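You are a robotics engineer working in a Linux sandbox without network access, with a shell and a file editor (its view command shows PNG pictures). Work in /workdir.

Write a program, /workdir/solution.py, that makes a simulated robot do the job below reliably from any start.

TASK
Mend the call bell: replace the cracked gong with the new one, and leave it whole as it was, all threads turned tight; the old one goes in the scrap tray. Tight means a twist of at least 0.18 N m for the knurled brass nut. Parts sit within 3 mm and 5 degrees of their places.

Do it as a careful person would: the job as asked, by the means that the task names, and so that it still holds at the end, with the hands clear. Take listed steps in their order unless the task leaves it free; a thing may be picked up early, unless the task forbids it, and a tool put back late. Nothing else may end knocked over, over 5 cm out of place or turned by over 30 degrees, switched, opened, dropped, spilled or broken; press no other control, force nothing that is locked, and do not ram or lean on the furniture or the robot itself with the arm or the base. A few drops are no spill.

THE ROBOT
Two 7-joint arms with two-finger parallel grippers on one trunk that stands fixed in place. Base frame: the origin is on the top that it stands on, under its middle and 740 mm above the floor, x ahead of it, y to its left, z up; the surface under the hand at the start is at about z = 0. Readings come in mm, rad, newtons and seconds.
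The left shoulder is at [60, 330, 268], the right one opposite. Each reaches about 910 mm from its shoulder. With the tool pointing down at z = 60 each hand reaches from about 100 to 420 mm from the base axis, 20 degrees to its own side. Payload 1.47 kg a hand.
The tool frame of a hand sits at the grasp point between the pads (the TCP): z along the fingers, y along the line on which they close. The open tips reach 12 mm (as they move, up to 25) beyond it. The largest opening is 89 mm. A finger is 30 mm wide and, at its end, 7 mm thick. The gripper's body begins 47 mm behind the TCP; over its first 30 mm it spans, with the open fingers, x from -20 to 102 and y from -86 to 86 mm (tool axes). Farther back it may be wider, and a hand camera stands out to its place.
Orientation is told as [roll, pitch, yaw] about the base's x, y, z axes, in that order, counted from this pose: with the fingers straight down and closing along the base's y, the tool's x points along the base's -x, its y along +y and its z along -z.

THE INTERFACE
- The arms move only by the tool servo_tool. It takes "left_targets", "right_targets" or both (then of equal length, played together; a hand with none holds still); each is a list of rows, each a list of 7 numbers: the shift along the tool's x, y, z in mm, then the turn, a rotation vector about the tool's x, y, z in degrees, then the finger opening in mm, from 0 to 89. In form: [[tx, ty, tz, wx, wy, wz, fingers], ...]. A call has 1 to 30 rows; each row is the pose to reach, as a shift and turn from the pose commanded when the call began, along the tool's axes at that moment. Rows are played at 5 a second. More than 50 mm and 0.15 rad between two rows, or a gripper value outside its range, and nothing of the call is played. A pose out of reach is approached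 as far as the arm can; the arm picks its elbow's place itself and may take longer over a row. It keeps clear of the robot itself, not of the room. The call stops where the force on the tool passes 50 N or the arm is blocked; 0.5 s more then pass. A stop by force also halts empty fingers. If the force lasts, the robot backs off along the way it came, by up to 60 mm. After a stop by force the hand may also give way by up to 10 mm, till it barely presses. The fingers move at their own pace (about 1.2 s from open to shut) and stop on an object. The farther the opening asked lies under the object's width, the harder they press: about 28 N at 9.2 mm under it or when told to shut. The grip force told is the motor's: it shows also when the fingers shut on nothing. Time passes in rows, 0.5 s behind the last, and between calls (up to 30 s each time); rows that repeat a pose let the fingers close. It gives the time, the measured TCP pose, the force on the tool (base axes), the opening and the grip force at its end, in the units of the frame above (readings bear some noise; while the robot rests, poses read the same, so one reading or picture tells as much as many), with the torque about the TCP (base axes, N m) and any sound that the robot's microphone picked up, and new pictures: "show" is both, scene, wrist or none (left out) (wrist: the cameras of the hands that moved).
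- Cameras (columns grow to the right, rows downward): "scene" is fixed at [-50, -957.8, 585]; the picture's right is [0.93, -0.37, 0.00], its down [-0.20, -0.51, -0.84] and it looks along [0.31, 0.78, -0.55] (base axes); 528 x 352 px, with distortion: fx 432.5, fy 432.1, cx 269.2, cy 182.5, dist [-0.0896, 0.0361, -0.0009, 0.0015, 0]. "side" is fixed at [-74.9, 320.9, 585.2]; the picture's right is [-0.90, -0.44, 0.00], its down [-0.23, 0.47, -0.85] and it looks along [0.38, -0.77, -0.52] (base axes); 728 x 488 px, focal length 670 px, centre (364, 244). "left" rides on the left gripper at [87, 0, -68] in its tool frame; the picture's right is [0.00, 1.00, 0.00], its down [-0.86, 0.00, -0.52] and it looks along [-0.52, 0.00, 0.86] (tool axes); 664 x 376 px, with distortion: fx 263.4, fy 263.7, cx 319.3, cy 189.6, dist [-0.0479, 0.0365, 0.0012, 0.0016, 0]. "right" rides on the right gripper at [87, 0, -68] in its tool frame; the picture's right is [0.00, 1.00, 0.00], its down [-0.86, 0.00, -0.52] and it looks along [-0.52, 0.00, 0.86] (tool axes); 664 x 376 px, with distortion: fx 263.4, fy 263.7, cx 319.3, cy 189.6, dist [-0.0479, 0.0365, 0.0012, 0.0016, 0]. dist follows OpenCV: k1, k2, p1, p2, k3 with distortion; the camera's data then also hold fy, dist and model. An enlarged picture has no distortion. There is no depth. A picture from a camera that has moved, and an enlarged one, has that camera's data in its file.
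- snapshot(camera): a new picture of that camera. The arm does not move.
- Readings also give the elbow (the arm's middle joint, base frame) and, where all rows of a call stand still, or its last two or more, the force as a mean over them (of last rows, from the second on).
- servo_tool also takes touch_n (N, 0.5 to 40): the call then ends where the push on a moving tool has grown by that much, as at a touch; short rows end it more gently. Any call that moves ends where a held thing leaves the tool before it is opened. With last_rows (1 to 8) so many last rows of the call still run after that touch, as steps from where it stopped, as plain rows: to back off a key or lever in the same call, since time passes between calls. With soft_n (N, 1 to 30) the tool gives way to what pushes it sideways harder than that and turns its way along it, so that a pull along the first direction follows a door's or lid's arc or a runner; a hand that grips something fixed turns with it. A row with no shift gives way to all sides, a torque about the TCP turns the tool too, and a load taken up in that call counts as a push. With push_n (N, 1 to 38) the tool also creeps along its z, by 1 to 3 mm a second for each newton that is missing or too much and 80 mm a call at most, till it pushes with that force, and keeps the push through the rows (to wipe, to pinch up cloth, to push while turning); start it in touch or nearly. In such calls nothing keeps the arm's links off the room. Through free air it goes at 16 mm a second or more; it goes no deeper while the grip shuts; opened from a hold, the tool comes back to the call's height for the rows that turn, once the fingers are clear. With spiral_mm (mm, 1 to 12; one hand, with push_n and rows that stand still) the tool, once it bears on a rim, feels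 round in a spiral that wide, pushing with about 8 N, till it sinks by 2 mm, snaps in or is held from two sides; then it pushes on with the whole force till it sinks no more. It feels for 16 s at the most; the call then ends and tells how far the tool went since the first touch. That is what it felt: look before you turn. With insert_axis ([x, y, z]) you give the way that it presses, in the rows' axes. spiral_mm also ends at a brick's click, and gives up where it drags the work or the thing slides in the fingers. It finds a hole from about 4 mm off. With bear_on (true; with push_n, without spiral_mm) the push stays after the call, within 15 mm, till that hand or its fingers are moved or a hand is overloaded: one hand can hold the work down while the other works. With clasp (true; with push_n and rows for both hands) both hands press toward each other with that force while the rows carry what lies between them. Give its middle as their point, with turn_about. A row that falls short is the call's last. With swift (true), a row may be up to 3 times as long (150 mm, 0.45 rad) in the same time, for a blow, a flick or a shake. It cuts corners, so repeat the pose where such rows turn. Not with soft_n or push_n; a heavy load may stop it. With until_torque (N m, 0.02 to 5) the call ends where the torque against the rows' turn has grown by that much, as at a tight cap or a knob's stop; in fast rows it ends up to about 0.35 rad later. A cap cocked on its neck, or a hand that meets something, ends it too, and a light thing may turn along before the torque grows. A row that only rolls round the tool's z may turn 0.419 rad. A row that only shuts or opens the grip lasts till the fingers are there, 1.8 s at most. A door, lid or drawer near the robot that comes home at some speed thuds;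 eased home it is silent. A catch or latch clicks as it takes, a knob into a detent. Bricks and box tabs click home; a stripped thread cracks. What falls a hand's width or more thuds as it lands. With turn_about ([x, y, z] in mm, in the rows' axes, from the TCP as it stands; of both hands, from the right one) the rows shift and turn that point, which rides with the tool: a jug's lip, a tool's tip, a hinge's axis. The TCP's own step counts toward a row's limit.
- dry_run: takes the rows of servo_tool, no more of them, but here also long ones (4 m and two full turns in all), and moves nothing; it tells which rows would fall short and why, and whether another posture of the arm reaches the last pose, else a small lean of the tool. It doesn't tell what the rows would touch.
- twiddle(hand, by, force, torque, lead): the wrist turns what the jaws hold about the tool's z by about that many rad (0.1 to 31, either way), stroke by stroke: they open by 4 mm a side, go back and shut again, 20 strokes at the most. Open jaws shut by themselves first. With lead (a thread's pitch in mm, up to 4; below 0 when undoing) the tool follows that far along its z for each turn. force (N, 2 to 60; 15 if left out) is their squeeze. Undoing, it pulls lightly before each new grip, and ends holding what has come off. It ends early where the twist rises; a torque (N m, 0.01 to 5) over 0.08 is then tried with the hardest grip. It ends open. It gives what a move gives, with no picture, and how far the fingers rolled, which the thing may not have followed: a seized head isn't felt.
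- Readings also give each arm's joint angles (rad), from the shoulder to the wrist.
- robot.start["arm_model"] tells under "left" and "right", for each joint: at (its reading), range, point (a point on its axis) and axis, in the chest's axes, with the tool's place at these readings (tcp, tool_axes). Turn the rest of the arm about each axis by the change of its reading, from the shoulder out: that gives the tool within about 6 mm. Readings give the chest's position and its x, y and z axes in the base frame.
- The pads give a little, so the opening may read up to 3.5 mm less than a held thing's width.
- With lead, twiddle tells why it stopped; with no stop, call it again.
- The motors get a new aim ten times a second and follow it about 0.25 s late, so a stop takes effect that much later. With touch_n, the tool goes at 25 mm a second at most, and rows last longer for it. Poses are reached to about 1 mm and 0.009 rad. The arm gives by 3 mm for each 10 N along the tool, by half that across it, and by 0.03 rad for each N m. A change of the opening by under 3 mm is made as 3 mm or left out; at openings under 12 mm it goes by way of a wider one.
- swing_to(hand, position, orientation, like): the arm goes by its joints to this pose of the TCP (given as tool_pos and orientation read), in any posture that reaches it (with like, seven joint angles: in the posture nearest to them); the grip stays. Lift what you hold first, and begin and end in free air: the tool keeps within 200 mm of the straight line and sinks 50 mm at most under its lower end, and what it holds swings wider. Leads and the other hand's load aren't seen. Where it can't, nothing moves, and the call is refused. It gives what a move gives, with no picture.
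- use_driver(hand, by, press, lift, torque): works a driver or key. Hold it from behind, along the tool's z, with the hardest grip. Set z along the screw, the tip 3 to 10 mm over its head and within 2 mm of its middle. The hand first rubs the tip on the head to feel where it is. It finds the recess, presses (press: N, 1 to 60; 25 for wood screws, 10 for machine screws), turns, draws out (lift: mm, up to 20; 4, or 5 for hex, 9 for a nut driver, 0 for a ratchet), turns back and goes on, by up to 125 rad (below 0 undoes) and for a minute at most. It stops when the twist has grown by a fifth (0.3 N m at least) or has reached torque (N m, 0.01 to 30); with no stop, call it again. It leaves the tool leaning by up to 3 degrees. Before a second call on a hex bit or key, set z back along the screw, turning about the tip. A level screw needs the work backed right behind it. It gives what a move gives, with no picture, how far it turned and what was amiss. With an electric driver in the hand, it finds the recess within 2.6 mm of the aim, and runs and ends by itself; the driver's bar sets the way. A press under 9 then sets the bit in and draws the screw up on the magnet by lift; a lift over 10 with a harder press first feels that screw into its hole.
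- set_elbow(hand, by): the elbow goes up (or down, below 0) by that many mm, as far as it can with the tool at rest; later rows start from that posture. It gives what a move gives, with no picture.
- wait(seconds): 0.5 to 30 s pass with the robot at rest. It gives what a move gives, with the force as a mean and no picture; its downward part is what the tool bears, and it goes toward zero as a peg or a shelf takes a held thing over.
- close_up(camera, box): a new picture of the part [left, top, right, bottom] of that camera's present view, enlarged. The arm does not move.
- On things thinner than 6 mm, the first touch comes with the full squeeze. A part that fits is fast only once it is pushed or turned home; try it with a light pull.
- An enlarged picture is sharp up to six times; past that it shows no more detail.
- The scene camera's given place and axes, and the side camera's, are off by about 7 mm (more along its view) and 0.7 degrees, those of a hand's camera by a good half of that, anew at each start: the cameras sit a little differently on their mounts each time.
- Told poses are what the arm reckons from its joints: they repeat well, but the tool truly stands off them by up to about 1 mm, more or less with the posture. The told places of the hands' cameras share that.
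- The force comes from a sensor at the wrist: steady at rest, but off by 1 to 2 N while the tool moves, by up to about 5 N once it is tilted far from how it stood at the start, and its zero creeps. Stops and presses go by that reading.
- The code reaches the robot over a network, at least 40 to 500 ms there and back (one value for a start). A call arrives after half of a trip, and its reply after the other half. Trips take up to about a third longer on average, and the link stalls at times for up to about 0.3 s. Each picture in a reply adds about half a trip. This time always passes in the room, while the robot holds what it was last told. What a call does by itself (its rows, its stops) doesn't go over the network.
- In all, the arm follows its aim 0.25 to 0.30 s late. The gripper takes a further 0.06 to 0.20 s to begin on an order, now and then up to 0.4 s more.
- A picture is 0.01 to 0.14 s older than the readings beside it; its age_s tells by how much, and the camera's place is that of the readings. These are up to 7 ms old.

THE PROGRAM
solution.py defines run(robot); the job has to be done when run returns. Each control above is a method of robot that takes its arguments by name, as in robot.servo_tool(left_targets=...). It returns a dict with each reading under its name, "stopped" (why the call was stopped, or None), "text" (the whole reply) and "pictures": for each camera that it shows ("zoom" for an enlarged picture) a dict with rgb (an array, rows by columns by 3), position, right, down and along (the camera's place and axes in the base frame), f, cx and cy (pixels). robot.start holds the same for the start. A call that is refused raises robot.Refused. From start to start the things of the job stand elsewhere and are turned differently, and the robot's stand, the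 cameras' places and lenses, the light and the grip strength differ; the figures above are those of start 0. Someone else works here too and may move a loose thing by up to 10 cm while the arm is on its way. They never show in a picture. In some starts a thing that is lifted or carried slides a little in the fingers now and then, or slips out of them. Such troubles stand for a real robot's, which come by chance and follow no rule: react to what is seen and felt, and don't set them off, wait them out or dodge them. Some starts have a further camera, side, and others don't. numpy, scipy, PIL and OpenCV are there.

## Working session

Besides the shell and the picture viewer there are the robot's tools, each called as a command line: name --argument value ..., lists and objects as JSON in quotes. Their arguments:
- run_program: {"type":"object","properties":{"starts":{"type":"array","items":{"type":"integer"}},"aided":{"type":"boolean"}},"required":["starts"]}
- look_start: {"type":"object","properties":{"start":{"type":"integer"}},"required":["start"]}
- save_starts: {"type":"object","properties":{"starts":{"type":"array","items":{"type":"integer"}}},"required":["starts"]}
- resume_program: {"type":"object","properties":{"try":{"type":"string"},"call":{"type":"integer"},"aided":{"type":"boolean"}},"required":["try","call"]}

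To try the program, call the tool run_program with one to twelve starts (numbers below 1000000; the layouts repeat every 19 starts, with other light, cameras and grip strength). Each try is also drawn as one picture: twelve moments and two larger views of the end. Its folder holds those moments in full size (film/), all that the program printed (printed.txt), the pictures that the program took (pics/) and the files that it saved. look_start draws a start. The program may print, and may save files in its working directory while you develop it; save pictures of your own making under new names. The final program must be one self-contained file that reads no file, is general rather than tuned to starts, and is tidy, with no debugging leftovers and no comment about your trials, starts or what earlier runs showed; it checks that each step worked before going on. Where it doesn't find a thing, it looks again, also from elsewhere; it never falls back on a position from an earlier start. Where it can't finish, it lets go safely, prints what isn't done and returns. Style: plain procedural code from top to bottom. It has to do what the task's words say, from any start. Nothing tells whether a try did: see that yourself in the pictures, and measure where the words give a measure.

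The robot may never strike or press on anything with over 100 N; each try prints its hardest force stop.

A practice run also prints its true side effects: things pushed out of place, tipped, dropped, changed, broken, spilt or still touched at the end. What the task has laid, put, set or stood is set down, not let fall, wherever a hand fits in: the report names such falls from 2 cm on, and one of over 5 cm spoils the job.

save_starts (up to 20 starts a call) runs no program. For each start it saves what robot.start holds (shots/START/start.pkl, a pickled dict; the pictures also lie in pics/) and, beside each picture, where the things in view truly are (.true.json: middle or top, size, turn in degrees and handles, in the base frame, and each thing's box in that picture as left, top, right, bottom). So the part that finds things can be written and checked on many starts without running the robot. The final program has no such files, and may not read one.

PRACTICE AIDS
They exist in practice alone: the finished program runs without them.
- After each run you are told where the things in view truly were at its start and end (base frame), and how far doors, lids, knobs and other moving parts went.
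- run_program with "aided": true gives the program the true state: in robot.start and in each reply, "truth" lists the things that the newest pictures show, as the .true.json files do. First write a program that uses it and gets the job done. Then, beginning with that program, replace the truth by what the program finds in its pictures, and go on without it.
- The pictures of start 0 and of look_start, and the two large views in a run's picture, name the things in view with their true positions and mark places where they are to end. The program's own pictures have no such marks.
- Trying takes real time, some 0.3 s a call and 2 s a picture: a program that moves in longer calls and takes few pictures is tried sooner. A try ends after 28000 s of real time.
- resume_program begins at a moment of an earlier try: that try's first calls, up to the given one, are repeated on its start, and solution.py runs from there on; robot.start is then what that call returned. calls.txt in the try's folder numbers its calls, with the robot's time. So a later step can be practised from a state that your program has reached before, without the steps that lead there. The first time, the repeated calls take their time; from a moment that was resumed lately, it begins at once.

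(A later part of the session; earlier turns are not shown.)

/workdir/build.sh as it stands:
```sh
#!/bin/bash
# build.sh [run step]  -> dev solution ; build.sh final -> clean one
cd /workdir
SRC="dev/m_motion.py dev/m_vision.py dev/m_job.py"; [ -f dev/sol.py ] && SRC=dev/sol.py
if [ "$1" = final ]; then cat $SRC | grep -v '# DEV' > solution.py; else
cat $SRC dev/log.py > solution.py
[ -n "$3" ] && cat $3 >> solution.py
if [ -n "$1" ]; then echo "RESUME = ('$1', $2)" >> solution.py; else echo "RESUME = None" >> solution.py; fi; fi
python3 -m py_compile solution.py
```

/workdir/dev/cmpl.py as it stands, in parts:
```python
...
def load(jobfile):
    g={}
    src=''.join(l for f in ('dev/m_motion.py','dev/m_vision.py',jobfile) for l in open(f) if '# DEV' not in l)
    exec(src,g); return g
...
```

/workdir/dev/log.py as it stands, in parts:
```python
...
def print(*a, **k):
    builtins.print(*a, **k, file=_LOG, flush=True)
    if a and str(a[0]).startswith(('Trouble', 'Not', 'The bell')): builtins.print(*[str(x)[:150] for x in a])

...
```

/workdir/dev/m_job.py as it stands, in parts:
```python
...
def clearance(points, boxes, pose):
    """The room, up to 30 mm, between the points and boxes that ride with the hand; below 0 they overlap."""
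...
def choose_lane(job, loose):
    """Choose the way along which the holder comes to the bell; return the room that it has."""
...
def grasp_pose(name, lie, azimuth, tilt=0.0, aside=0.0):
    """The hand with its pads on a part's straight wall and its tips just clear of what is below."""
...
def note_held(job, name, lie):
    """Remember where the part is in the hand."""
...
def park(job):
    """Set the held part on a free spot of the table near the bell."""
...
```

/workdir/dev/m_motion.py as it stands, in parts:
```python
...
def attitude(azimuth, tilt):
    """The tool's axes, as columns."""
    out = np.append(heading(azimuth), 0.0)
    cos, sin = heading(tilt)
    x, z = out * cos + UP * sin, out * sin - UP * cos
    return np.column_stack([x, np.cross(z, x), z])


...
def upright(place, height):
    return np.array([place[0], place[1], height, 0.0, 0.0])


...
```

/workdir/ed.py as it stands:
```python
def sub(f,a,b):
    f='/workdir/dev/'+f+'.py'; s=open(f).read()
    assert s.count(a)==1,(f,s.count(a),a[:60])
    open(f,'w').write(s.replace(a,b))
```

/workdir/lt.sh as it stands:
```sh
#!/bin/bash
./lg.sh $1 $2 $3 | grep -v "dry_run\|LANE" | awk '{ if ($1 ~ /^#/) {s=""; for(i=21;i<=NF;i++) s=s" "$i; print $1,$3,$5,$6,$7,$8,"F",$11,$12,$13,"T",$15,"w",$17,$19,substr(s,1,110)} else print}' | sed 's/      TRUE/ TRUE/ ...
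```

run_program --starts '[201,202,203,205,206,207,208,211,218,217,219,223]'

```text
start 201: the program ran to its end; ended at 810 s after 310 calls; force stops 0; side effects: none; picture: runs/055_start201/film.png
truly, at the start (base frame, mm): gong middle [434.0, -205.0, 13.0], turned -83.0 degrees; red collar middle [320.0, -280.0, 51.0], turned -90.0 degrees; knurled brass nut middle [320.0, -280.0, 61.0], turned -90.0 degrees; cream plunger cap middle [320.0, -280.0, 77.0], turned -90.0 degrees; cracked gong middle [320.0, -280.0, 34.0], turned -90.0 degrees; scrap top [321.0, -520.0, 4.0], turned -114.0 degrees; call bell leaflet middle [599.0, -349.0, 133.0], turned -89.0 degrees; scrap tray middle [321.0, -520.0, 15.0], turned -114.0 degrees; brown cover frame middle [350.0, 95.0, 5.0], turned -3.0 degrees; black bell base middle [320.0, -280.0, 40.0], turned -90.0 degrees; red lens middle [360.0, 225.0, 6.0], turned -90.0 degrees
truly, at the end (base frame, mm): gong middle [320.0, -283.0, 34.0], turned -86.0 degrees; red collar middle [319.0, -283.0, 51.0], turned -100.0 degrees; knurled brass nut middle [320.0, -283.0, 61.0], turned -110.0 degrees; cream plunger cap middle [320.0, -283.0, 77.0], turned -95.0 degrees; cracked gong middle [322.0, -522.0, 17.0], turned -62.0 degrees; scrap top [321.0, -520.0, 4.0], turned -114.0 degrees; black bell base middle [320.0, -283.0, 40.0], turned -91.0 degrees; brown fan knob middle [245.0, 225.0, 7.0], turned -92.0 degrees; brown cover frame middle [350.0, 95.0, 5.0], turned -3.0 degrees; red lens middle [360.0, 225.0, 6.0], turned -90.0 degrees; call bell leaflet middle [599.0, -349.0, 133.0], turned -89.0 degrees; scrap tray middle [321.0, -520.0, 15.0], turned -114.0 degrees; green fuse carrier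 middle [440.0, 250.0, 11.0], turned -91.0 degrees
The bell is mended and the cracked gong is in the scrap tray.

start 202: the program ran to its end; ended at 840 s after 340 calls; force stops 0; side effects: none; picture: runs/055_start202/film.png
truly, at the start (base frame, mm): gong middle [388.0, -194.0, 13.0], turned -47.0 degrees; red collar middle [320.0, -380.0, 51.0], turned -90.0 degrees; knurled brass nut middle [320.0, -380.0, 61.0], turned -90.0 degrees; cream plunger cap middle [320.0, -380.0, 77.0], turned -90.0 degrees; cracked gong middle [320.0, -380.0, 34.0], turned -90.0 degrees; scrap top [273.0, -526.0, 4.0], turned -107.0 degrees; brown cover frame middle [350.0, -5.0, 5.0], turned -3.0 degrees; scrap tray middle [273.0, -526.0, 15.0], turned -107.0 degrees; black bell base middle [320.0, -380.0, 40.0], turned -90.0 degrees; red lens middle [360.0, 125.0, 6.0], turned -90.0 degrees; green fuse carrier middle [440.0, 150.0, 11.0], turned -91.0 degrees; call bell leaflet middle [608.0, -372.0, 133.0], turned -91.0 degrees
truly, at the end (base frame, mm): gong middle [315.0, -382.0, 34.0], turned -60.0 degrees; red collar middle [315.0, -381.0, 51.0], turned -135.0 degrees; knurled brass nut middle [314.0, -382.0, 61.0], turned 37.0 degrees; cream plunger cap middle [314.0, -382.0, 77.0], turned -106.0 degrees; cracked gong middle [275.0, -525.0, 17.0], turned -46.0 degrees; scrap top [273.0, -526.0, 4.0], turned -107.0 degrees; black bell base middle [314.0, -382.0, 40.0], turned -93.0 degrees; brown fan knob middle [245.0, 125.0, 7.0], turned -92.0 degrees; scrap tray middle [273.0, -526.0, 15.0], turned -107.0 degrees; red lens middle [360.0, 125.0, 6.0], turned -90.0 degrees; brown cover frame middle [350.0, -5.0, 5.0], turned -3.0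 degrees; green fuse carrier middle [440.0, 150.0, 11.0], turned -91.0 degrees; call bell leaflet middle [608.0, -372.0, 133.0], turned -91.0 degrees
The bell is mended and the cracked gong is in the scrap tray.

start 203: the program ran to its end; ended at 997 s after 354 calls; force stops 0; side effects: none; picture: runs/055_start203/film.png
truly, at the start (base frame, mm): gong middle [247.0, -246.0, 13.0], turned 15.0 degrees; red collar middle [270.0, -380.0, 51.0], turned -90.0 degrees; knurled brass nut middle [270.0, -380.0, 61.0], turned -90.0 degrees; cream plunger cap middle [270.0, -380.0, 77.0], turned -90.0 degrees; cracked gong middle [270.0, -380.0, 34.0], turned -90.0 degrees; scrap top [253.0, -584.0, 4.0], turned -89.0 degrees; green fuse carrier middle [390.0, 150.0, 11.0], turned -91.0 degrees; scrap tray middle [253.0, -584.0, 15.0], turned -89.0 degrees; brown cover frame middle [300.0, -5.0, 5.0], turned -3.0 degrees; red lens middle [310.0, 125.0, 6.0], turned -90.0 degrees; switch board leaflet middle [569.0, 350.0, 133.0], turned -90.0 degrees
truly, at the end (base frame, mm): gong middle [269.0, -381.0, 34.0], turned 27.0 degrees; red collar middle [269.0, -381.0, 51.0], turned -96.0 degrees; knurled brass nut middle [269.0, -381.0, 61.0], turned -102.0 degrees; cream plunger cap middle [269.0, -381.0, 77.0], turned -66.0 degrees; cracked gong middle [252.0, -585.0, 17.0], turned -114.0 degrees; scrap top [253.0, -584.0, 4.0], turned -89.0 degrees; black bell base middle [269.0, -381.0, 40.0], turned -95.0 degrees; brown fan knob middle [195.0, 125.0, 7.0], turned -92.0 degrees; red lens middle [310.0, 125.0, 6.0], turned -90.0 degrees; green fuse carrier middle [390.0, 150.0, 11.0], turned -91.0 degrees; call bell leaflet middle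 [541.0, -492.0, 133.0], turned -83.0 degrees; scrap tray middle [253.0, -584.0, 15.0], turned -89.0 degrees; brown cover frame middle [300.0, -5.0, 5.0], turned -3.0 degrees; switch board leaflet middle [569.0, 350.0, 133.0], turned -90.0 degrees
The bell is mended and the cracked gong is in the scrap tray.

start 205: the program ran to its end; ended at 833 s after 319 calls; force stops 0; side effects: none; picture: runs/055_start205/film.png
truly, at the start (base frame, mm): gong middle [343.0, -238.0, 13.0], turned 98.0 degrees; red collar middle [270.0, -380.0, 51.0], turned -90.0 degrees; knurled brass nut middle [270.0, -380.0, 61.0], turned -90.0 degrees; cream plunger cap middle [270.0, -380.0, 77.0], turned -90.0 degrees; cracked gong middle [270.0, -380.0, 34.0], turned -90.0 degrees; scrap top [306.0, -521.0, 4.0], turned -96.0 degrees; brown cover frame middle [300.0, -5.0, 5.0], turned -3.0 degrees; green fuse carrier middle [390.0, 150.0, 11.0], turned -91.0 degrees; call bell leaflet middle [538.0, -385.0, 133.0], turned -94.0 degrees; red lens middle [310.0, 125.0, 6.0], turned -90.0 degrees; scrap tray middle [306.0, -521.0, 15.0], turned -96.0 degrees; black bell base middle [270.0, -380.0, 40.0], turned -90.0 degrees
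truly, at the end (base frame, mm): gong middle [267.0, -381.0, 34.0], turned 100.0 degrees; red collar middle [267.0, -381.0, 51.0], turned -137.0 degrees; knurled brass nut middle [267.0, -381.0, 61.0], turned 1.0 degrees; cream plunger cap middle [267.0, -381.0, 77.0], turned -71.0 degrees; cracked gong middle [305.0, -523.0, 17.0], turned -52.0 degrees; scrap top [306.0, -521.0, 4.0], turned -96.0 degrees; black bell base middle [267.0, -381.0, 40.0], turned -87.0 degrees; brown fan knob middle [195.0, 125.0, 7.0], turned -92.0 degrees; red lens middle [310.0, 125.0, 6.0], turned -90.0 degrees; call bell leaflet middle [538.0, -385.0, 133.0], turned -94.0 degrees; scrap tray middle [306.0, -521.0, 15.0], turned -96.0 degrees; green fuse carrier middle [390.0, 150.0, 11.0], turned -91.0 degrees; brown cover frame middle [300.0, -5.0, 5.0], turned -3.0 degrees
The bell is mended and the cracked gong is in the scrap tray.

start 206: the program ran to its end; ended at 874 s after 305 calls; force stops 0; side effects: none; picture: runs/055_start206/film.png
truly, at the start (base frame, mm): gong middle [238.0, 0.0, 13.0], turned -145.0 degrees; red collar middle [270.0, -230.0, 51.0], turned -90.0 degrees; knurled brass nut middle [270.0, -230.0, 61.0], turned -90.0 degrees; cream plunger cap middle [270.0, -230.0, 77.0], turned -90.0 degrees; cracked gong middle [270.0, -230.0, 34.0], turned -90.0 degrees; scrap top [319.0, -404.0, 4.0], turned -97.0 degrees; scrap tray middle [319.0, -404.0, 15.0], turned -97.0 degrees; call bell leaflet middle [538.0, -282.0, 133.0], turned -92.0 degrees; black bell base middle [270.0, -230.0, 40.0], turned -90.0 degrees; brown cover frame middle [300.0, 145.0, 5.0], turned -3.0 degrees
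truly, at the end (base frame, mm): gong middle [269.0, -235.0, 34.0], turned -149.0 degrees; red collar middle [269.0, -234.0, 51.0], turned -75.0 degrees; knurled brass nut middle [269.0, -234.0, 61.0], turned 46.0 degrees; cream plunger cap middle [269.0, -234.0, 77.0], turned -79.0 degrees; cracked gong middle [320.0, -406.0, 17.0], turned -32.0 degrees; scrap top [319.0, -404.0, 4.0], turned -97.0 degrees; black bell base middle [269.0, -234.0, 40.0], turned -85.0 degrees; red lens middle [310.0, 275.0, 6.0], turned -90.0 degrees; brown fan knob middle [195.0, 275.0, 7.0], turned -92.0 degrees; brown cover frame middle [300.0, 145.0, 5.0], turned -3.0 degrees; green fuse carrier middle [390.0, 300.0, 11.0], turned -91.0 degrees; call bell leaflet middle [538.0, -282.0, 133.0], turned -92.0 degrees; scrap tray middle [319.0, -404.0, 15.0], turned -97.0 degrees
The bell is mended and the cracked gong is in the scrap tray.

start 207: the program ran to its end; ended at 847 s after 324 calls; force stops 0; side effects: none; picture: runs/055_start207/film.png
truly, at the start (base frame, mm): gong middle [281.0, -172.0, 13.0], turned -79.0 degrees; red collar middle [320.0, -380.0, 51.0], turned -90.0 degrees; knurled brass nut middle [320.0, -380.0, 61.0], turned -90.0 degrees; cream plunger cap middle [320.0, -380.0, 77.0], turned -90.0 degrees; cracked gong middle [320.0, -380.0, 34.0], turned -90.0 degrees; scrap top [291.0, -536.0, 4.0], turned -96.0 degrees; brown cover frame middle [350.0, -5.0, 5.0], turned -3.0 degrees; scrap tray middle [291.0, -536.0, 15.0], turned -96.0 degrees; black bell base middle [320.0, -380.0, 40.0], turned -90.0 degrees; call bell leaflet middle [588.0, -369.0, 133.0], turned -85.0 degrees; red lens middle [360.0, 125.0, 6.0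], turned -90.0 degrees; green fuse carrier middle [440.0, 150.0, 11.0], turned -91.0 degrees
truly, at the end (base frame, mm): gong middle [319.0, -380.0, 34.0], turned -76.0 degrees; red collar middle [319.0, -381.0, 51.0], turned -75.0 degrees; knurled brass nut middle [319.0, -381.0, 61.0], turned 50.0 degrees; cream plunger cap middle [319.0, -381.0, 77.0], turned -102.0 degrees; cracked gong middle [293.0, -536.0, 17.0], turned -138.0 degrees; scrap top [291.0, -536.0, 4.0], turned -96.0 degrees; black bell base middle [319.0, -381.0, 40.0], turned -87.0 degrees; brown fan knob middle [245.0, 125.0, 7.0], turned -92.0 degrees; red lens middle [360.0, 125.0, 6.0], turned -90.0 degrees; scrap tray middle [291.0, -536.0, 15.0], turned -96.0 degrees; call bell leaflet middle [588.0, -369.0, 133.0], turned -85.0 degrees; brown cover frame middle [350.0, -5.0, 5.0], turned -3.0 degrees; green fuse carrier middle [440.0, 150.0, 11.0], turned -91.0 degrees
The bell is mended and the cracked gong is in the scrap tray.

start 208: the program ran to its end; ended at 921 s after 351 calls; force stops 0; side effects: none; picture: runs/055_start208/film.png
truly, at the start (base frame, mm): gong middle [216.0, -303.0, 13.0], turned -80.0 degrees; red collar middle [320.0, -280.0, 51.0], turned -90.0 degrees; knurled brass nut middle [320.0, -280.0, 61.0], turned -90.0 degrees; cream plunger cap middle [320.0, -280.0, 77.0], turned -90.0 degrees; cracked gong middle [320.0, -280.0, 34.0], turned -90.0 degrees; scrap top [324.0, -492.0, 4.0], turned -53.0 degrees; brown cover frame middle [350.0, 95.0, 5.0], turned -3.0 degrees; call bell leaflet middle [566.0, -349.0, 133.0], turned -93.0 degrees; black bell base middle [320.0, -280.0, 40.0], turned -90.0 degrees; scrap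 tray middle [324.0, -492.0, 15.0], turned -53.0 degrees; red lens middle [360.0, 225.0, 6.0], turned -90.0 degrees; green fuse carrier middle [440.0, 250.0, 11.0], turned -91.0 degrees
truly, at the end (base frame, mm): gong middle [319.0, -280.0, 34.0], turned -37.0 degrees; red collar middle [319.0, -281.0, 51.0], turned -102.0 degrees; knurled brass nut middle [319.0, -281.0, 61.0], turned -111.0 degrees; cream plunger cap middle [319.0, -281.0, 77.0], turned -96.0 degrees; cracked gong middle [325.0, -493.0, 17.0], turned -98.0 degrees; scrap top [324.0, -492.0, 4.0], turned -53.0 degrees; black bell base middle [319.0, -281.0, 40.0], turned -90.0 degrees; brown fan knob middle [245.0, 225.0, 7.0], turned -92.0 degrees; red lens middle [360.0, 225.0, 6.0], turned -90.0 degrees; brown cover frame middle [350.0, 95.0, 5.0], turned -3.0 degrees; call bell leaflet middle [566.0, -349.0, 133.0], turned -93.0 degrees; scrap tray middle [324.0, -492.0, 15.0], turned -53.0 degrees; green fuse carrier middle [440.0, 250.0, 11.0], turned -91.0 degrees
The bell is mended and the cracked gong is in the scrap tray.

start 211: the program ran to its end; ended at 925 s after 302 calls; force stops 0; side effects: none; picture: runs/055_start211/film.png
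truly, at the start (base frame, mm): gong middle [173.0, -156.0, 13.0], turned -145.0 degrees; red collar middle [320.0, -280.0, 51.0], turned -90.0 degrees; knurled brass nut middle [320.0, -280.0, 61.0], turned -90.0 degrees; cream plunger cap middle [320.0, -280.0, 77.0], turned -90.0 degrees; cracked gong middle [320.0, -280.0, 34.0], turned -90.0 degrees; scrap top [314.0, -439.0, 4.0], turned -91.0 degrees; brown cover frame middle [350.0, 95.0, 5.0], turned -3.0 degrees; call bell leaflet middle [549.0, -290.0, 133.0], turned -92.0 degrees; scrap tray middle [314.0, -439.0, 15.0], turned -91.0 degrees; black bell base middle [320.0, -280.0, 40.0], turned -90.0 degrees; red lens middle [360.0, 225.0, 6.0], turned -90.0 degrees; green fuse carrier middle [440.0, 250.0, 11.0], turned -91.0 degrees
truly, at the end (base frame, mm): gong middle [173.0, -156.0, 13.0], turned -145.0 degrees; red collar middle [375.0, -197.0, 5.0], turned -93.0 degrees; knurled brass nut middle [252.0, -188.0, 5.0], turned -102.0 degrees; cream plunger cap middle [369.0, -349.0, 7.0], turned -93.0 degrees; cracked gong middle [315.0, -440.0, 17.0], turned -138.0 degrees; scrap top [314.0, -439.0, 4.0], turned -91.0 degrees; black bell base middle [319.0, -281.0, 40.0], turned -89.0 degrees; brown fan knob middle [245.0, 225.0, 7.0], turned -92.0 degrees; call bell leaflet middle [549.0, -290.0, 133.0], turned -92.0 degrees; scrap tray middle [314.0, -439.0, 15.0], turned -91.0 degrees; brown cover frame middle [350.0, 95.0, 5.0], turned -3.0 degrees; red lens middle [360.0, 225.0, 6.0], turned -90.0 degrees; green fuse carrier middle [440.0, 250.0, 11.0], turned -91.0 degrees
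Trouble: the hand finds no room within reach.
Trouble: the hand finds no room within reach.
Trouble: the hand finds no room within reach.
Trouble: the hand finds no room within reach.
Trouble: the hand finds no room within reach.
Trouble: the hand finds no room within reach.
Trouble: the hand finds no room within reach.
Trouble: the hand finds no room within reach.
Trouble: the hand finds no room within reach.
Trouble: the hand finds no room within reach.
Trouble: the hand finds no room within reach.
Trouble: the hand finds no room within reach.
Not done: fit the new gong; fit the collar; screw on the nut; tighten the nut; press on the cap.

start 218: the program ran to its end; ended at 1332 s after 489 calls; force stops 0; side effects: none; picture: runs/055_start218/film.png
truly, at the start (base frame, mm): gong middle [191.0, -35.0, 13.0], turned 101.0 degrees; red collar middle [270.0, -230.0, 51.0], turned -90.0 degrees; knurled brass nut middle [270.0, -230.0, 61.0], turned -90.0 degrees; cream plunger cap middle [270.0, -230.0, 77.0], turned -90.0 degrees; cracked gong middle [270.0, -230.0, 34.0], turned -90.0 degrees; scrap top [277.0, -385.0, 4.0], turned -101.0 degrees; brown cover frame middle [300.0, 145.0, 5.0], turned -3.0 degrees; call bell leaflet middle [498.0, -294.0, 133.0], turned -88.0 degrees; scrap tray middle [277.0, -385.0, 15.0], turned -101.0 degrees; black bell base middle [270.0, -230.0, 40.0], turned -90.0 degrees; red lens middle [310.0, 275.0, 6.0], turned -90.0 degrees; green fuse carrier middle [390.0, 300.0, 11.0], turned -91.0 degrees
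truly, at the end (base frame, mm): gong middle [269.0, -230.0, 34.0], turned 99.0 degrees; red collar middle [269.0, -231.0, 51.0], turned -77.0 degrees; knurled brass nut middle [269.0, -231.0, 61.0], turned -20.0 degrees; cream plunger cap middle [269.0, -231.0, 77.0], turned -77.0 degrees; cracked gong middle [278.0, -386.0, 17.0], turned -51.0 degrees; scrap top [277.0, -385.0, 4.0], turned -101.0 degrees; black bell base middle [269.0, -231.0, 40.0], turned -89.0 degrees; red lens middle [310.0, 275.0, 6.0], turned -90.0 degrees; call bell leaflet middle [498.0, -294.0, 133.0], turned -88.0 degrees; brown fan knob middle [195.0, 275.0, 7.0], turned -92.0 degrees; brown cover frame middle [300.0, 145.0, 5.0], turned -3.0 degrees; green fuse carrier middle [390.0, 300.0, 11.0], turned -91.0 degrees; scrap tray middle [277.0, -385.0, 15.0], turned -101.0 degrees
Trouble: the nut slipped out of the fingers.
Trouble: the thread does not take the nut this way up.
Trouble: the nut slipped out of the fingers.
The bell is mended and the cracked gong is in the scrap tray.

start 217: the program ran to its end; ended at 968 s after 411 calls; force stops 0; side effects: none; picture: runs/055_start217/film.png
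truly, at the start (base frame, mm): gong middle [195.0, 315.0, 13.0], turned -140.0 degrees; red collar middle [220.0, 120.0, 51.0], turned -90.0 degrees; knurled brass nut middle [220.0, 120.0, 61.0], turned -90.0 degrees; cream plunger cap middle [220.0, 120.0, 77.0], turned -90.0 degrees; cracked gong middle [220.0, 120.0, 34.0], turned -90.0 degrees; scrap top [159.0, -47.0, 4.0], turned -112.0 degrees; call bell leaflet middle [487.0, 173.0, 133.0], turned -88.0 degrees; black bell base middle [220.0, 120.0, 40.0], turned -90.0 degrees; green fuse carrier middle [340.0, 650.0, 11.0], turned -91.0 degrees; brown cover frame middle [250.0, 495.0, 5.0], turned -3.0 degrees; red lens middle [260.0, 625.0, 6.0], turned -90.0 degrees; scrap tray middle [159.0, -47.0, 15.0], turned -112.0 degrees; brown fan knob middle [145.0, 625.0, 7.0], turned -92.0 degrees
truly, at the end (base frame, mm): gong middle [220.0, 126.0, 34.0], turned -111.0 degrees; red collar middle [220.0, 126.0, 51.0], turned -105.0 degrees; knurled brass nut middle [219.0, 126.0, 61.0], turned -30.0 degrees; cream plunger cap middle [219.0, 126.0, 77.0], turned -97.0 degrees; cracked gong middle [159.0, -47.0, 17.0], turned -153.0 degrees; scrap top [159.0, -47.0, 4.0], turned -112.0 degrees; black bell base middle [219.0, 126.0, 40.0], turned -83.0 degrees; call bell leaflet middle [487.0, 173.0, 133.0], turned -88.0 degrees; scrap tray middle [159.0, -47.0, 15.0], turned -112.0 degrees
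Trouble: the nut has slid in the fingers.
The bell is mended and the cracked gong is in the scrap tray.

start 219: the program ran to its end; ended at 868 s after 311 calls; force stops 0; side effects: none; picture: runs/055_start219/film.png
truly, at the start (base frame, mm): gong middle [418.0, 258.0, 13.0], turned 40.0 degrees; red collar middle [311.0, 141.0, 51.0], turned -135.0 degrees; knurled brass nut middle [311.0, 141.0, 61.0], turned -135.0 degrees; cream plunger cap middle [311.0, 141.0, 77.0], turned -135.0 degrees; cracked gong middle [311.0, 141.0, 34.0], turned -135.0 degrees; scrap top [170.0, 8.0, 4.0], turned -119.0 degrees; call bell leaflet middle [533.0, -20.0, 133.0], turned -135.0 degrees; black bell base middle [311.0, 141.0, 40.0], turned -135.0 degrees; brown cover frame middle [598.0, 385.0, 5.0], turned -48.0 degrees; scrap tray middle [170.0, 8.0, 15.0], turned -119.0 degrees
truly, at the end (base frame, mm): gong middle [311.0, 142.0, 34.0], turned 37.0 degrees; red collar middle [312.0, 143.0, 51.0], turned -124.0 degrees; knurled brass nut middle [311.0, 143.0, 61.0], turned -86.0 degrees; cream plunger cap middle [311.0, 143.0, 77.0], turned -130.0 degrees; cracked gong middle [170.0, 6.0, 17.0], turned -160.0 degrees; scrap top [170.0, 8.0, 4.0], turned -119.0 degrees; black bell base middle [311.0, 143.0, 40.0], turned -135.0 degrees; scrap tray middle [170.0, 8.0, 15.0], turned -119.0 degrees; call bell leaflet middle [533.0, -20.0, 133.0], turned -135.0 degrees
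The bell is mended and the cracked gong is in the scrap tray.

start 223: the program ran to its end; ended at 958 s after 332 calls; force stops 0; side effects: none; picture: runs/055_start223/film.png
truly, at the start (base frame, mm): gong middle [250.0, 252.0, 13.0], turned 164.0 degrees; red collar middle [220.0, 120.0, 51.0], turned -90.0 degrees; knurled brass nut middle [220.0, 120.0, 61.0], turned -90.0 degrees; cream plunger cap middle [220.0, 120.0, 77.0], turned -90.0 degrees; cracked gong middle [220.0, 120.0, 34.0], turned -90.0 degrees; scrap top [162.0, -45.0, 4.0], turned -121.0 degrees; call bell leaflet middle [487.0, 112.0, 133.0], turned -86.0 degrees; brown cover frame middle [250.0, 495.0, 5.0], turned -3.0 degrees; black bell base middle [220.0, 120.0, 40.0], turned -90.0 degrees; red lens middle [260.0, 625.0, 6.0], turned -90.0 degrees; scrap tray middle [162.0, -45.0, 15.0], turned -121.0 degrees; green fuse carrier middle [340.0, 650.0, 11.0], turned -91.0 degrees
truly, at the end (base frame, mm): gong middle [219.0, 123.0, 34.0], turned 167.0 degrees; red collar middle [218.0, 123.0, 51.0], turned -123.0 degrees; knurled brass nut middle [219.0, 123.0, 61.0], turned -106.0 degrees; cream plunger cap middle [219.0, 123.0, 77.0], turned -99.0 degrees; cracked gong middle [163.0, -48.0, 17.0], turned -125.0 degrees; scrap top [162.0, -45.0, 4.0], turned -121.0 degrees; black bell base middle [219.0, 123.0, 40.0], turned -94.0 degrees; call bell leaflet middle [487.0, 112.0, 133.0], turned -86.0 degrees; scrap tray middle [162.0, -45.0, 15.0], turned -121.0 degrees
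The bell is mended and the cracked gong is in the scrap tray.
```

```bash
cd /workdir; sed -n 140,175p runs/055_start211/calls.txt | tr '\n' ';'; echo; ./lt.sh 035_start78 160 182 | cut -c1-150;  cat > dev/pk.py <<'E'
import pickle, numpy as np, sys
src=''.join(l for f in ('dev/m_motion.py','dev/m_vision.py','dev/m_job.py') for l in open(f) if '# DEV' not in l)
exec(src)
np.set_printoptions(precision=1,suppress=True,linewidth=200)
j=pickle.load(open('runs/035_start78/job7.pkl','rb'))
print(j['loose'], j['lane'], j['way back'])
lie=j['loose']['new gong']; g=grasp_pose('new gong',lie,60,-8)
def pose_of(job,hand): return g.copy()
def tool_axes(job,hand): return attitude(*g[3:])
note_held(j,'new gong',lie); print(j['held'])
def best_pose(job,options,points,boxes,wish,least):
    print(len(options), boxes[-1])
    r=np.array([clearance(points,boxes,p) for c,p in options[::5]])
    print(np.percentile(r,[0,50,75,90,100]), options[0])
    raise SystemExit
park(j)
E
python3 -m dev.pk
```

```text
140 380.2 s servo_tool;141 384.6 s servo_tool;142 384.7 s close_up;143 385.7 s servo_tool;144 387.9 s servo_tool;145 391.5 s servo_tool;146 391.6 s dry_run;147 394.6 s servo_tool;148 396.6 s servo_tool;149 399.0 s servo_tool;150 400.4 s servo_tool;151 402.6 s servo_tool;152 402.7 s close_up;153 405.0 s servo_tool;154 405.1 s snapshot;155 405.4 s dry_run;156 409.0 s servo_tool;157 409.1 s close_up;158 410.0 s servo_tool;159 413.8 s servo_tool;160 413.9 s close_up;161 416.6 s servo_tool;162 416.7 s close_up;163 417.8 s servo_tool;164 418.8 s servo_tool;165 419.8 s servo_tool;166 421.9 s servo_tool;167 423.1 s servo_tool;168 435.9 s servo_tool;169 449.7 s servo_tool;170 451.1 s servo_tool;171 453.4 s servo_tool;172 455.6 s servo_tool;173 455.7 s snapshot;174 460.5 s servo_tool;175 460.6 s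 snapshot;
CHOSE 4.6 [ 177.3 -165.3   25.9  -95.1    8. ] 19.5
#162 r 176.7 -166.5 129.1 -95.0 F 0.1 0.0 0.1 T -0.01 w 74.0 0 
SEEN new gong [ 175.12 -157.18    0.      0.      0.  ] 0.86 -0.28
#164 r 175.1 -159.5 128.9 -95.0 F -0.4 0.1 0.0 T 0.01 w 74.0 0 
#165 r 174.6 -160.0 61.2 -94.9 F 0.2 0.0 0.0 T 0.0 w 74.0 0 
SEEN new gong [ 173.99 -156.66    0.      0.      0.  ] 0.75 -0.47
#167 r 174.1 -159.2 25.5 -95.3 F 0.0 0.0 0.5 T 0.0 w 74.0 0 
SEEN new gong [ 173.49 -156.13    0.      0.      0.  ] 0.75 -0.67
#169 r 173.2 -158.9 26.5 -95.3 F 0.1 -0.2 0.3 T -0.01 w 74.0 0 
#170 r 173.0 -158.8 26.4 -95.0 F -0.1 0.0 0.4 T 0.0 w 57.2 27 
HELD {'name': 'new gong', 'middle': array([-4.55755495, -0.        , 12.88833199]), 'square': np.False_, 'tilt': np.float64(8.078768688197329)}
#171 r 172.8 -159.1 34.0 -95.0 F 0.2 -0.3 -0.5 T -0.02 w 57.2 27 
 TRUE gong [173, -156, 21] y-145 t0
CHOSE 27.2 [ 162.1 -129.3   26.4  -86.6    8.1] 13.0
#173 r 162.1 -129.6 65.2 -86.7 F 0.1 -0.1 0.1 T -0.01 w 57.2 27 
 TRUE gong [162, -126, 52] y-137 t0
#174 r 162.1 -129.7 35.5 -86.7 F 0.0 0.1 -0.3 T -0.01 w 56.8 28 
 TRUE gong [162, -126, 22] y-137 t0
#175 r 162.2 -129.4 26.3 -86.7 F 0.2 -0.2 -0.2 T -0.01 w 56.8 27  stopped in row 8 (right hand): touch
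 TRUE gong [162, -126, 13] y-136 t0
#176 r 162.2 -129.4 26.3 -86.7 F 0.5 -0.1 -0.1 T -0.01 w 69.2 0 
#177 r 162.5 -129.7 130.1 -86.8 F -0.1 0.0 0.1 T -0.01 w 69.2 0 
SEEN new gong [ 163.94 -126.81    0.      0.      0.  ] 0.88 -0.25
CHOSE 0.6 [ 163.9 -126.8   24.3  -87.1    0. ] 19.8
#180 r 163.7 -125.8 130.5 -86.9 F 0.0 -0.1 -0.2 T 0.01 w 73.2 0 
SEEN new gong [ 164.06 -127.2     0.      0.      0.  ] 0.86 -0.34
#182 r 164.4 -127.2 130.3 -86.9 F 0.1 0.3 0.3 T 0.01 w 73.2 0 
{'new gong': array([ 177.6, -162.5,    0. ,    0. ,    0. ]), 'cap': array([ 372.1, -349.7,    0. ,    0. ,    0. ]), 'nut': array([ 256.7, -189.2,    0. ,    0. ,    0. ]), 'collar': array([ 378.1, -198.5,    0. ,    0. ,    0. ]), 'cracked gong': array([ 314.7, -444.9,    4. ,    0. ,    0. ])} -93.82681904161387 []
{'name': 'new gong', 'middle': array([ 4.6,  0. , 12.4]), 'square': np.False_, 'tilt': np.float64(-8.0)}
2640 [[-23.3  35. ]
 [-28.8  28.8]
 [ -2.2  29.2]]
[-44.8 -15.7 -13.3  -9.3  23.7] (np.float64(29.42665592103328), array([ 317.7, -362.7,   25.9, -157.5,   -8. ]))
```

```bash
cd /workdir && python3 - <<'E'
from ed import sub
sub('m_job','''    if held["name"] not in ("nut", "collar"):  # These are back on the post before the holder returns.
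''','''    if "nut" in job["post"]:  # What is parked later is back on the post before the holder returns.
''')
sub('m_job','''for distance in range(85, 240, 15):''','''for distance in range(85, 330, 15):''')
sub('m_job','''best_pose(job, options, points, boxes, 26, 6)''','''best_pose(job, options, points, boxes, 26, 2)''')
E
cat > dev/pk.py <<'E'
import pickle, numpy as np, sys, glob, time
src=''.join(l for f in ('dev/m_motion.py','dev/m_vision.py','dev/m_job.py') for l in open(f) if '# DEV' not in l)
exec(src)
np.set_printoptions(precision=0,suppress=True,linewidth=200)
def pose_of(job,hand): return g.copy()
def tool_axes(job,hand): return attitude(*g[3:])
def make_room(*a): pass
def high_way(job,pose): return pose
found=[]
def in_reach(job,hand,pose): found.append(pose); found_t.append(time.time()); return False
_bp=best_pose
def best_pose(job,options,points,boxes,wish,least):
    try: _bp(job,options,points,boxes,wish,least)
    except RuntimeError: pass
    r=[clearance(points,boxes,p) for p in found]
    print(f"{job['held']['name'][:6]} n={len(found)} room {r[0]:.0f} {found[0][:2]} places {len({(round(p[0]/15),round(p[1]/15)) for p,x in zip(found,r) if x>10})} {found_t[0]-t0:.1f}s" if r else 'NONE',end=' | ')
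def set_down(*a): pass
seen=set()
for d in sorted(glob.glob('runs/0[34]*/job7.pkl'),reverse=True):
    d=d[:-9]; s=int(d.split('start')[1])%19
    if s in seen: continue
    try: pickle.load(open(d+'/job3.pkl','rb'))['arms']
    except Exception: continue
    seen.add(s); print(s,end=': ')
    for step,name in ((2,'new gong'),(3,'cap'),(4,'nut'),(5,'collar'),(7,'new gong')):
        j=pickle.load(open(f'{d}/job{step}.pkl','rb')); j['tried']=[]
        if step==2: choose_lane(j,[])
        j['way back']=[1] if step==3 else []
        lie=j['loose'].get(name, upright(j['bell'],50)); g=grasp_pose(name,lie,j['azimuth'])
        note_held(j,name,lie); found=[]; found_t=[]; t0=time.time(); park(j)
    print(flush=True)
E
timeout 550 python3 -m dev.pk
```

```text
14: new go n=60 room 29 [270. 224.] places 15 0.1s | cap n=60 room 27 [315. 185.] places 28 0.2s | nut n=60 room 26 [277.  37.] places 25 0.2s | collar n=60 room 30 [108.  94.] places 29 0.4s | new go n=60 room 30 [282. 255.] places 12 0.1s | 
10: new go n=60 room 30 [412. 245.] places 24 0.1s | cap n=60 room 30 [268. 231.] places 31 0.1s | nut n=60 room 27 [339.  45.] places 37 0.3s | collar n=60 room 27 [339.  46.] places 37 0.3s | new go n=60 room 30 [412. 245.] places 24 0.1s | 
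8: new go n=60 room 29 [269. 223.] places 18 0.1s | cap n=60 room 30 [263. 210.] places 30 0.1s | nut n=60 room 26 [276.  37.] places 32 0.2s | collar n=60 room 26 [311. 161.] places 32 0.4s | new go n=60 room 27 [294. 279.] places 16 0.1s | 
7: new go n=60 room 27 [ 400. -411.] places 25 2.4s | cap n=60 room 29 [ 277. -420.] places 29 0.2s | nut n=60 room 27 [ 279. -239.] places 32 0.2s | collar n=60 room 29 [ 390. -261.] places 27 0.2s | new go n=60 room 27 [ 366. -435.] places 18 0.1s | 
6: new go n=60 room 30 [ 178. -124.] places 20 1.8s | cap n=60 room 30 [ 365. -436.] places 24 0.1s | nut n=60 room 27 [ 348. -234.] places 27 0.2s | collar n=60 room 30 [ 390. -188.] places 31 0.7s | new go n=60 room 30 [ 248. -172.] places 22 0.2s | 
5: new go n=60 room 29 [ 353. -480.] places 22 2.6s | cap n=60 room 28 [ 240. -475.] places 32 0.1s | nut n=60 room 28 [ 354. -326.] places 27 0.3s | collar n=60 room 30 [ 331. -477.] places 22 0.3s | new go n=60 room 30 [ 288. -236.] places 22 0.1s | 
4: new go n=60 room 27 [ 494. -138.] places 18 3.1s | cap n=60 room 24 [ 346. -395.] places 25 0.2s | nut n=60 room 26 [ 248. -202.] places 26 0.5s | collar n=60 room 24 [ 354. -331.] places 27 0.7s | new go n=60 room 27 [ 354. -233.] places 20 0.1s | 
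3: new go n=60 room 28 [ 399. -465.] places 24 2.2s | cap n=60 room 26 [ 329. -480.] places 31 0.1s | nut n=60 room 28 [ 402. -323.] places 29 0.2s | collar n=60 room 28 [ 402. -323.] places 27 0.2s | new go n=60 room 29 [ 291. -269.] places 22 0.1s | 
1: new go n=60 room 26 [ 356. -506.] places 23 1.5s | cap n=60 room 28 [ 285. -529.] places 31 0.1s | nut n=60 room 28 [ 322. -345.] places 31 0.2s | collar n=60 room 28 [ 217. -516.] places 24 0.2s | new go n=60 room 30 [ 274. -243.] places 23 0.1s | 
0: new go n=60 room 30 [ 123. -116.] places 15 1.3s | cap n=60 room 26 [ 371. -361.] places 23 0.2s | nut n=60 room 29 [ 319. -192.] places 28 0.2s | collar n=60 room 23 [ 345. -216.] places 31 0.4s | new go n=60 room 30 [ 187. -146.] places 28 0.1s | 
9: new go n=60 room 28 [128. -81.] places 12 0.7s | cap n=60 room 12 [ 328. -292.] places 18 0.4s | nut n=60 room 29 [ 246. -133.] places 29 0.1s | collar n=60 room 26 [ 313. -141.] places 23 0.2s | new go n=60 room 30 [230. -76.] places 27 0.1s | 
2: new go n=60 room 30 [156. -55.] places 18 1.8s | cap n=60 room 11 [ 372. -350.] places 25 0.4s | nut n=60 room 29 [ 377. -197.] places 29 0.2s | collar n=60 room 29 [ 377. -197.] places 28 0.2s | new go n=60 room 27 [ 243. -122.] places 26 0.2s | 
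15: new go n=60 room 30 [ 128. -547.] places 17 4.6s | cap n=60 room 20 [ 364. -417.] places 25 0.2s | nut n=60 room 27 [ 358. -332.] places 31 0.3s | collar n=60 room 27 [ 359. -332.] places 25 0.3s | new go n=60 room 27 [ 353. -243.] places 18 0.3s | 
16: new go n=60 room 28 [128. -82.] places 20 1.8s | cap n=60 room 30 [ 372. -282.] places 22 0.3s | nut n=60 room 28 [ 246. -133.] places 40 0.2s | collar n=60 room 29 [ 246. -134.] places 38 0.2s | new go n=60 room 30 [257. -57.] places 39 0.1s | 
13: new go n=60 room 24 [ 357. -455.] places 28 1.9s | cap n=60 room 30 [ 346. -466.] places 30 0.2s | nut n=60 room 28 [ 355. -328.] places 27 0.3s | collar n=60 room 28 [ 355. -328.] places 25 0.3s | new go n=60 room 28 [ 287. -267.] places 21 0.1s | 
12: new go n=60 room 28 [ 434. -394.] places 19 3.1s | cap n=60 room 30 [ 416. -444.] places 27 0.2s | nut n=60 room 27 [ 361. -289.] places 31 0.2s | collar n=60 room 27 [ 361. -289.] places 31 0.3s | new go n=60 room 30 [ 391. -220.] places 33 0.1s | 
```

```bash
cd /workdir && ./build.sh final; cp solution.py bak/final_056.py
```

```text
(no output)
```

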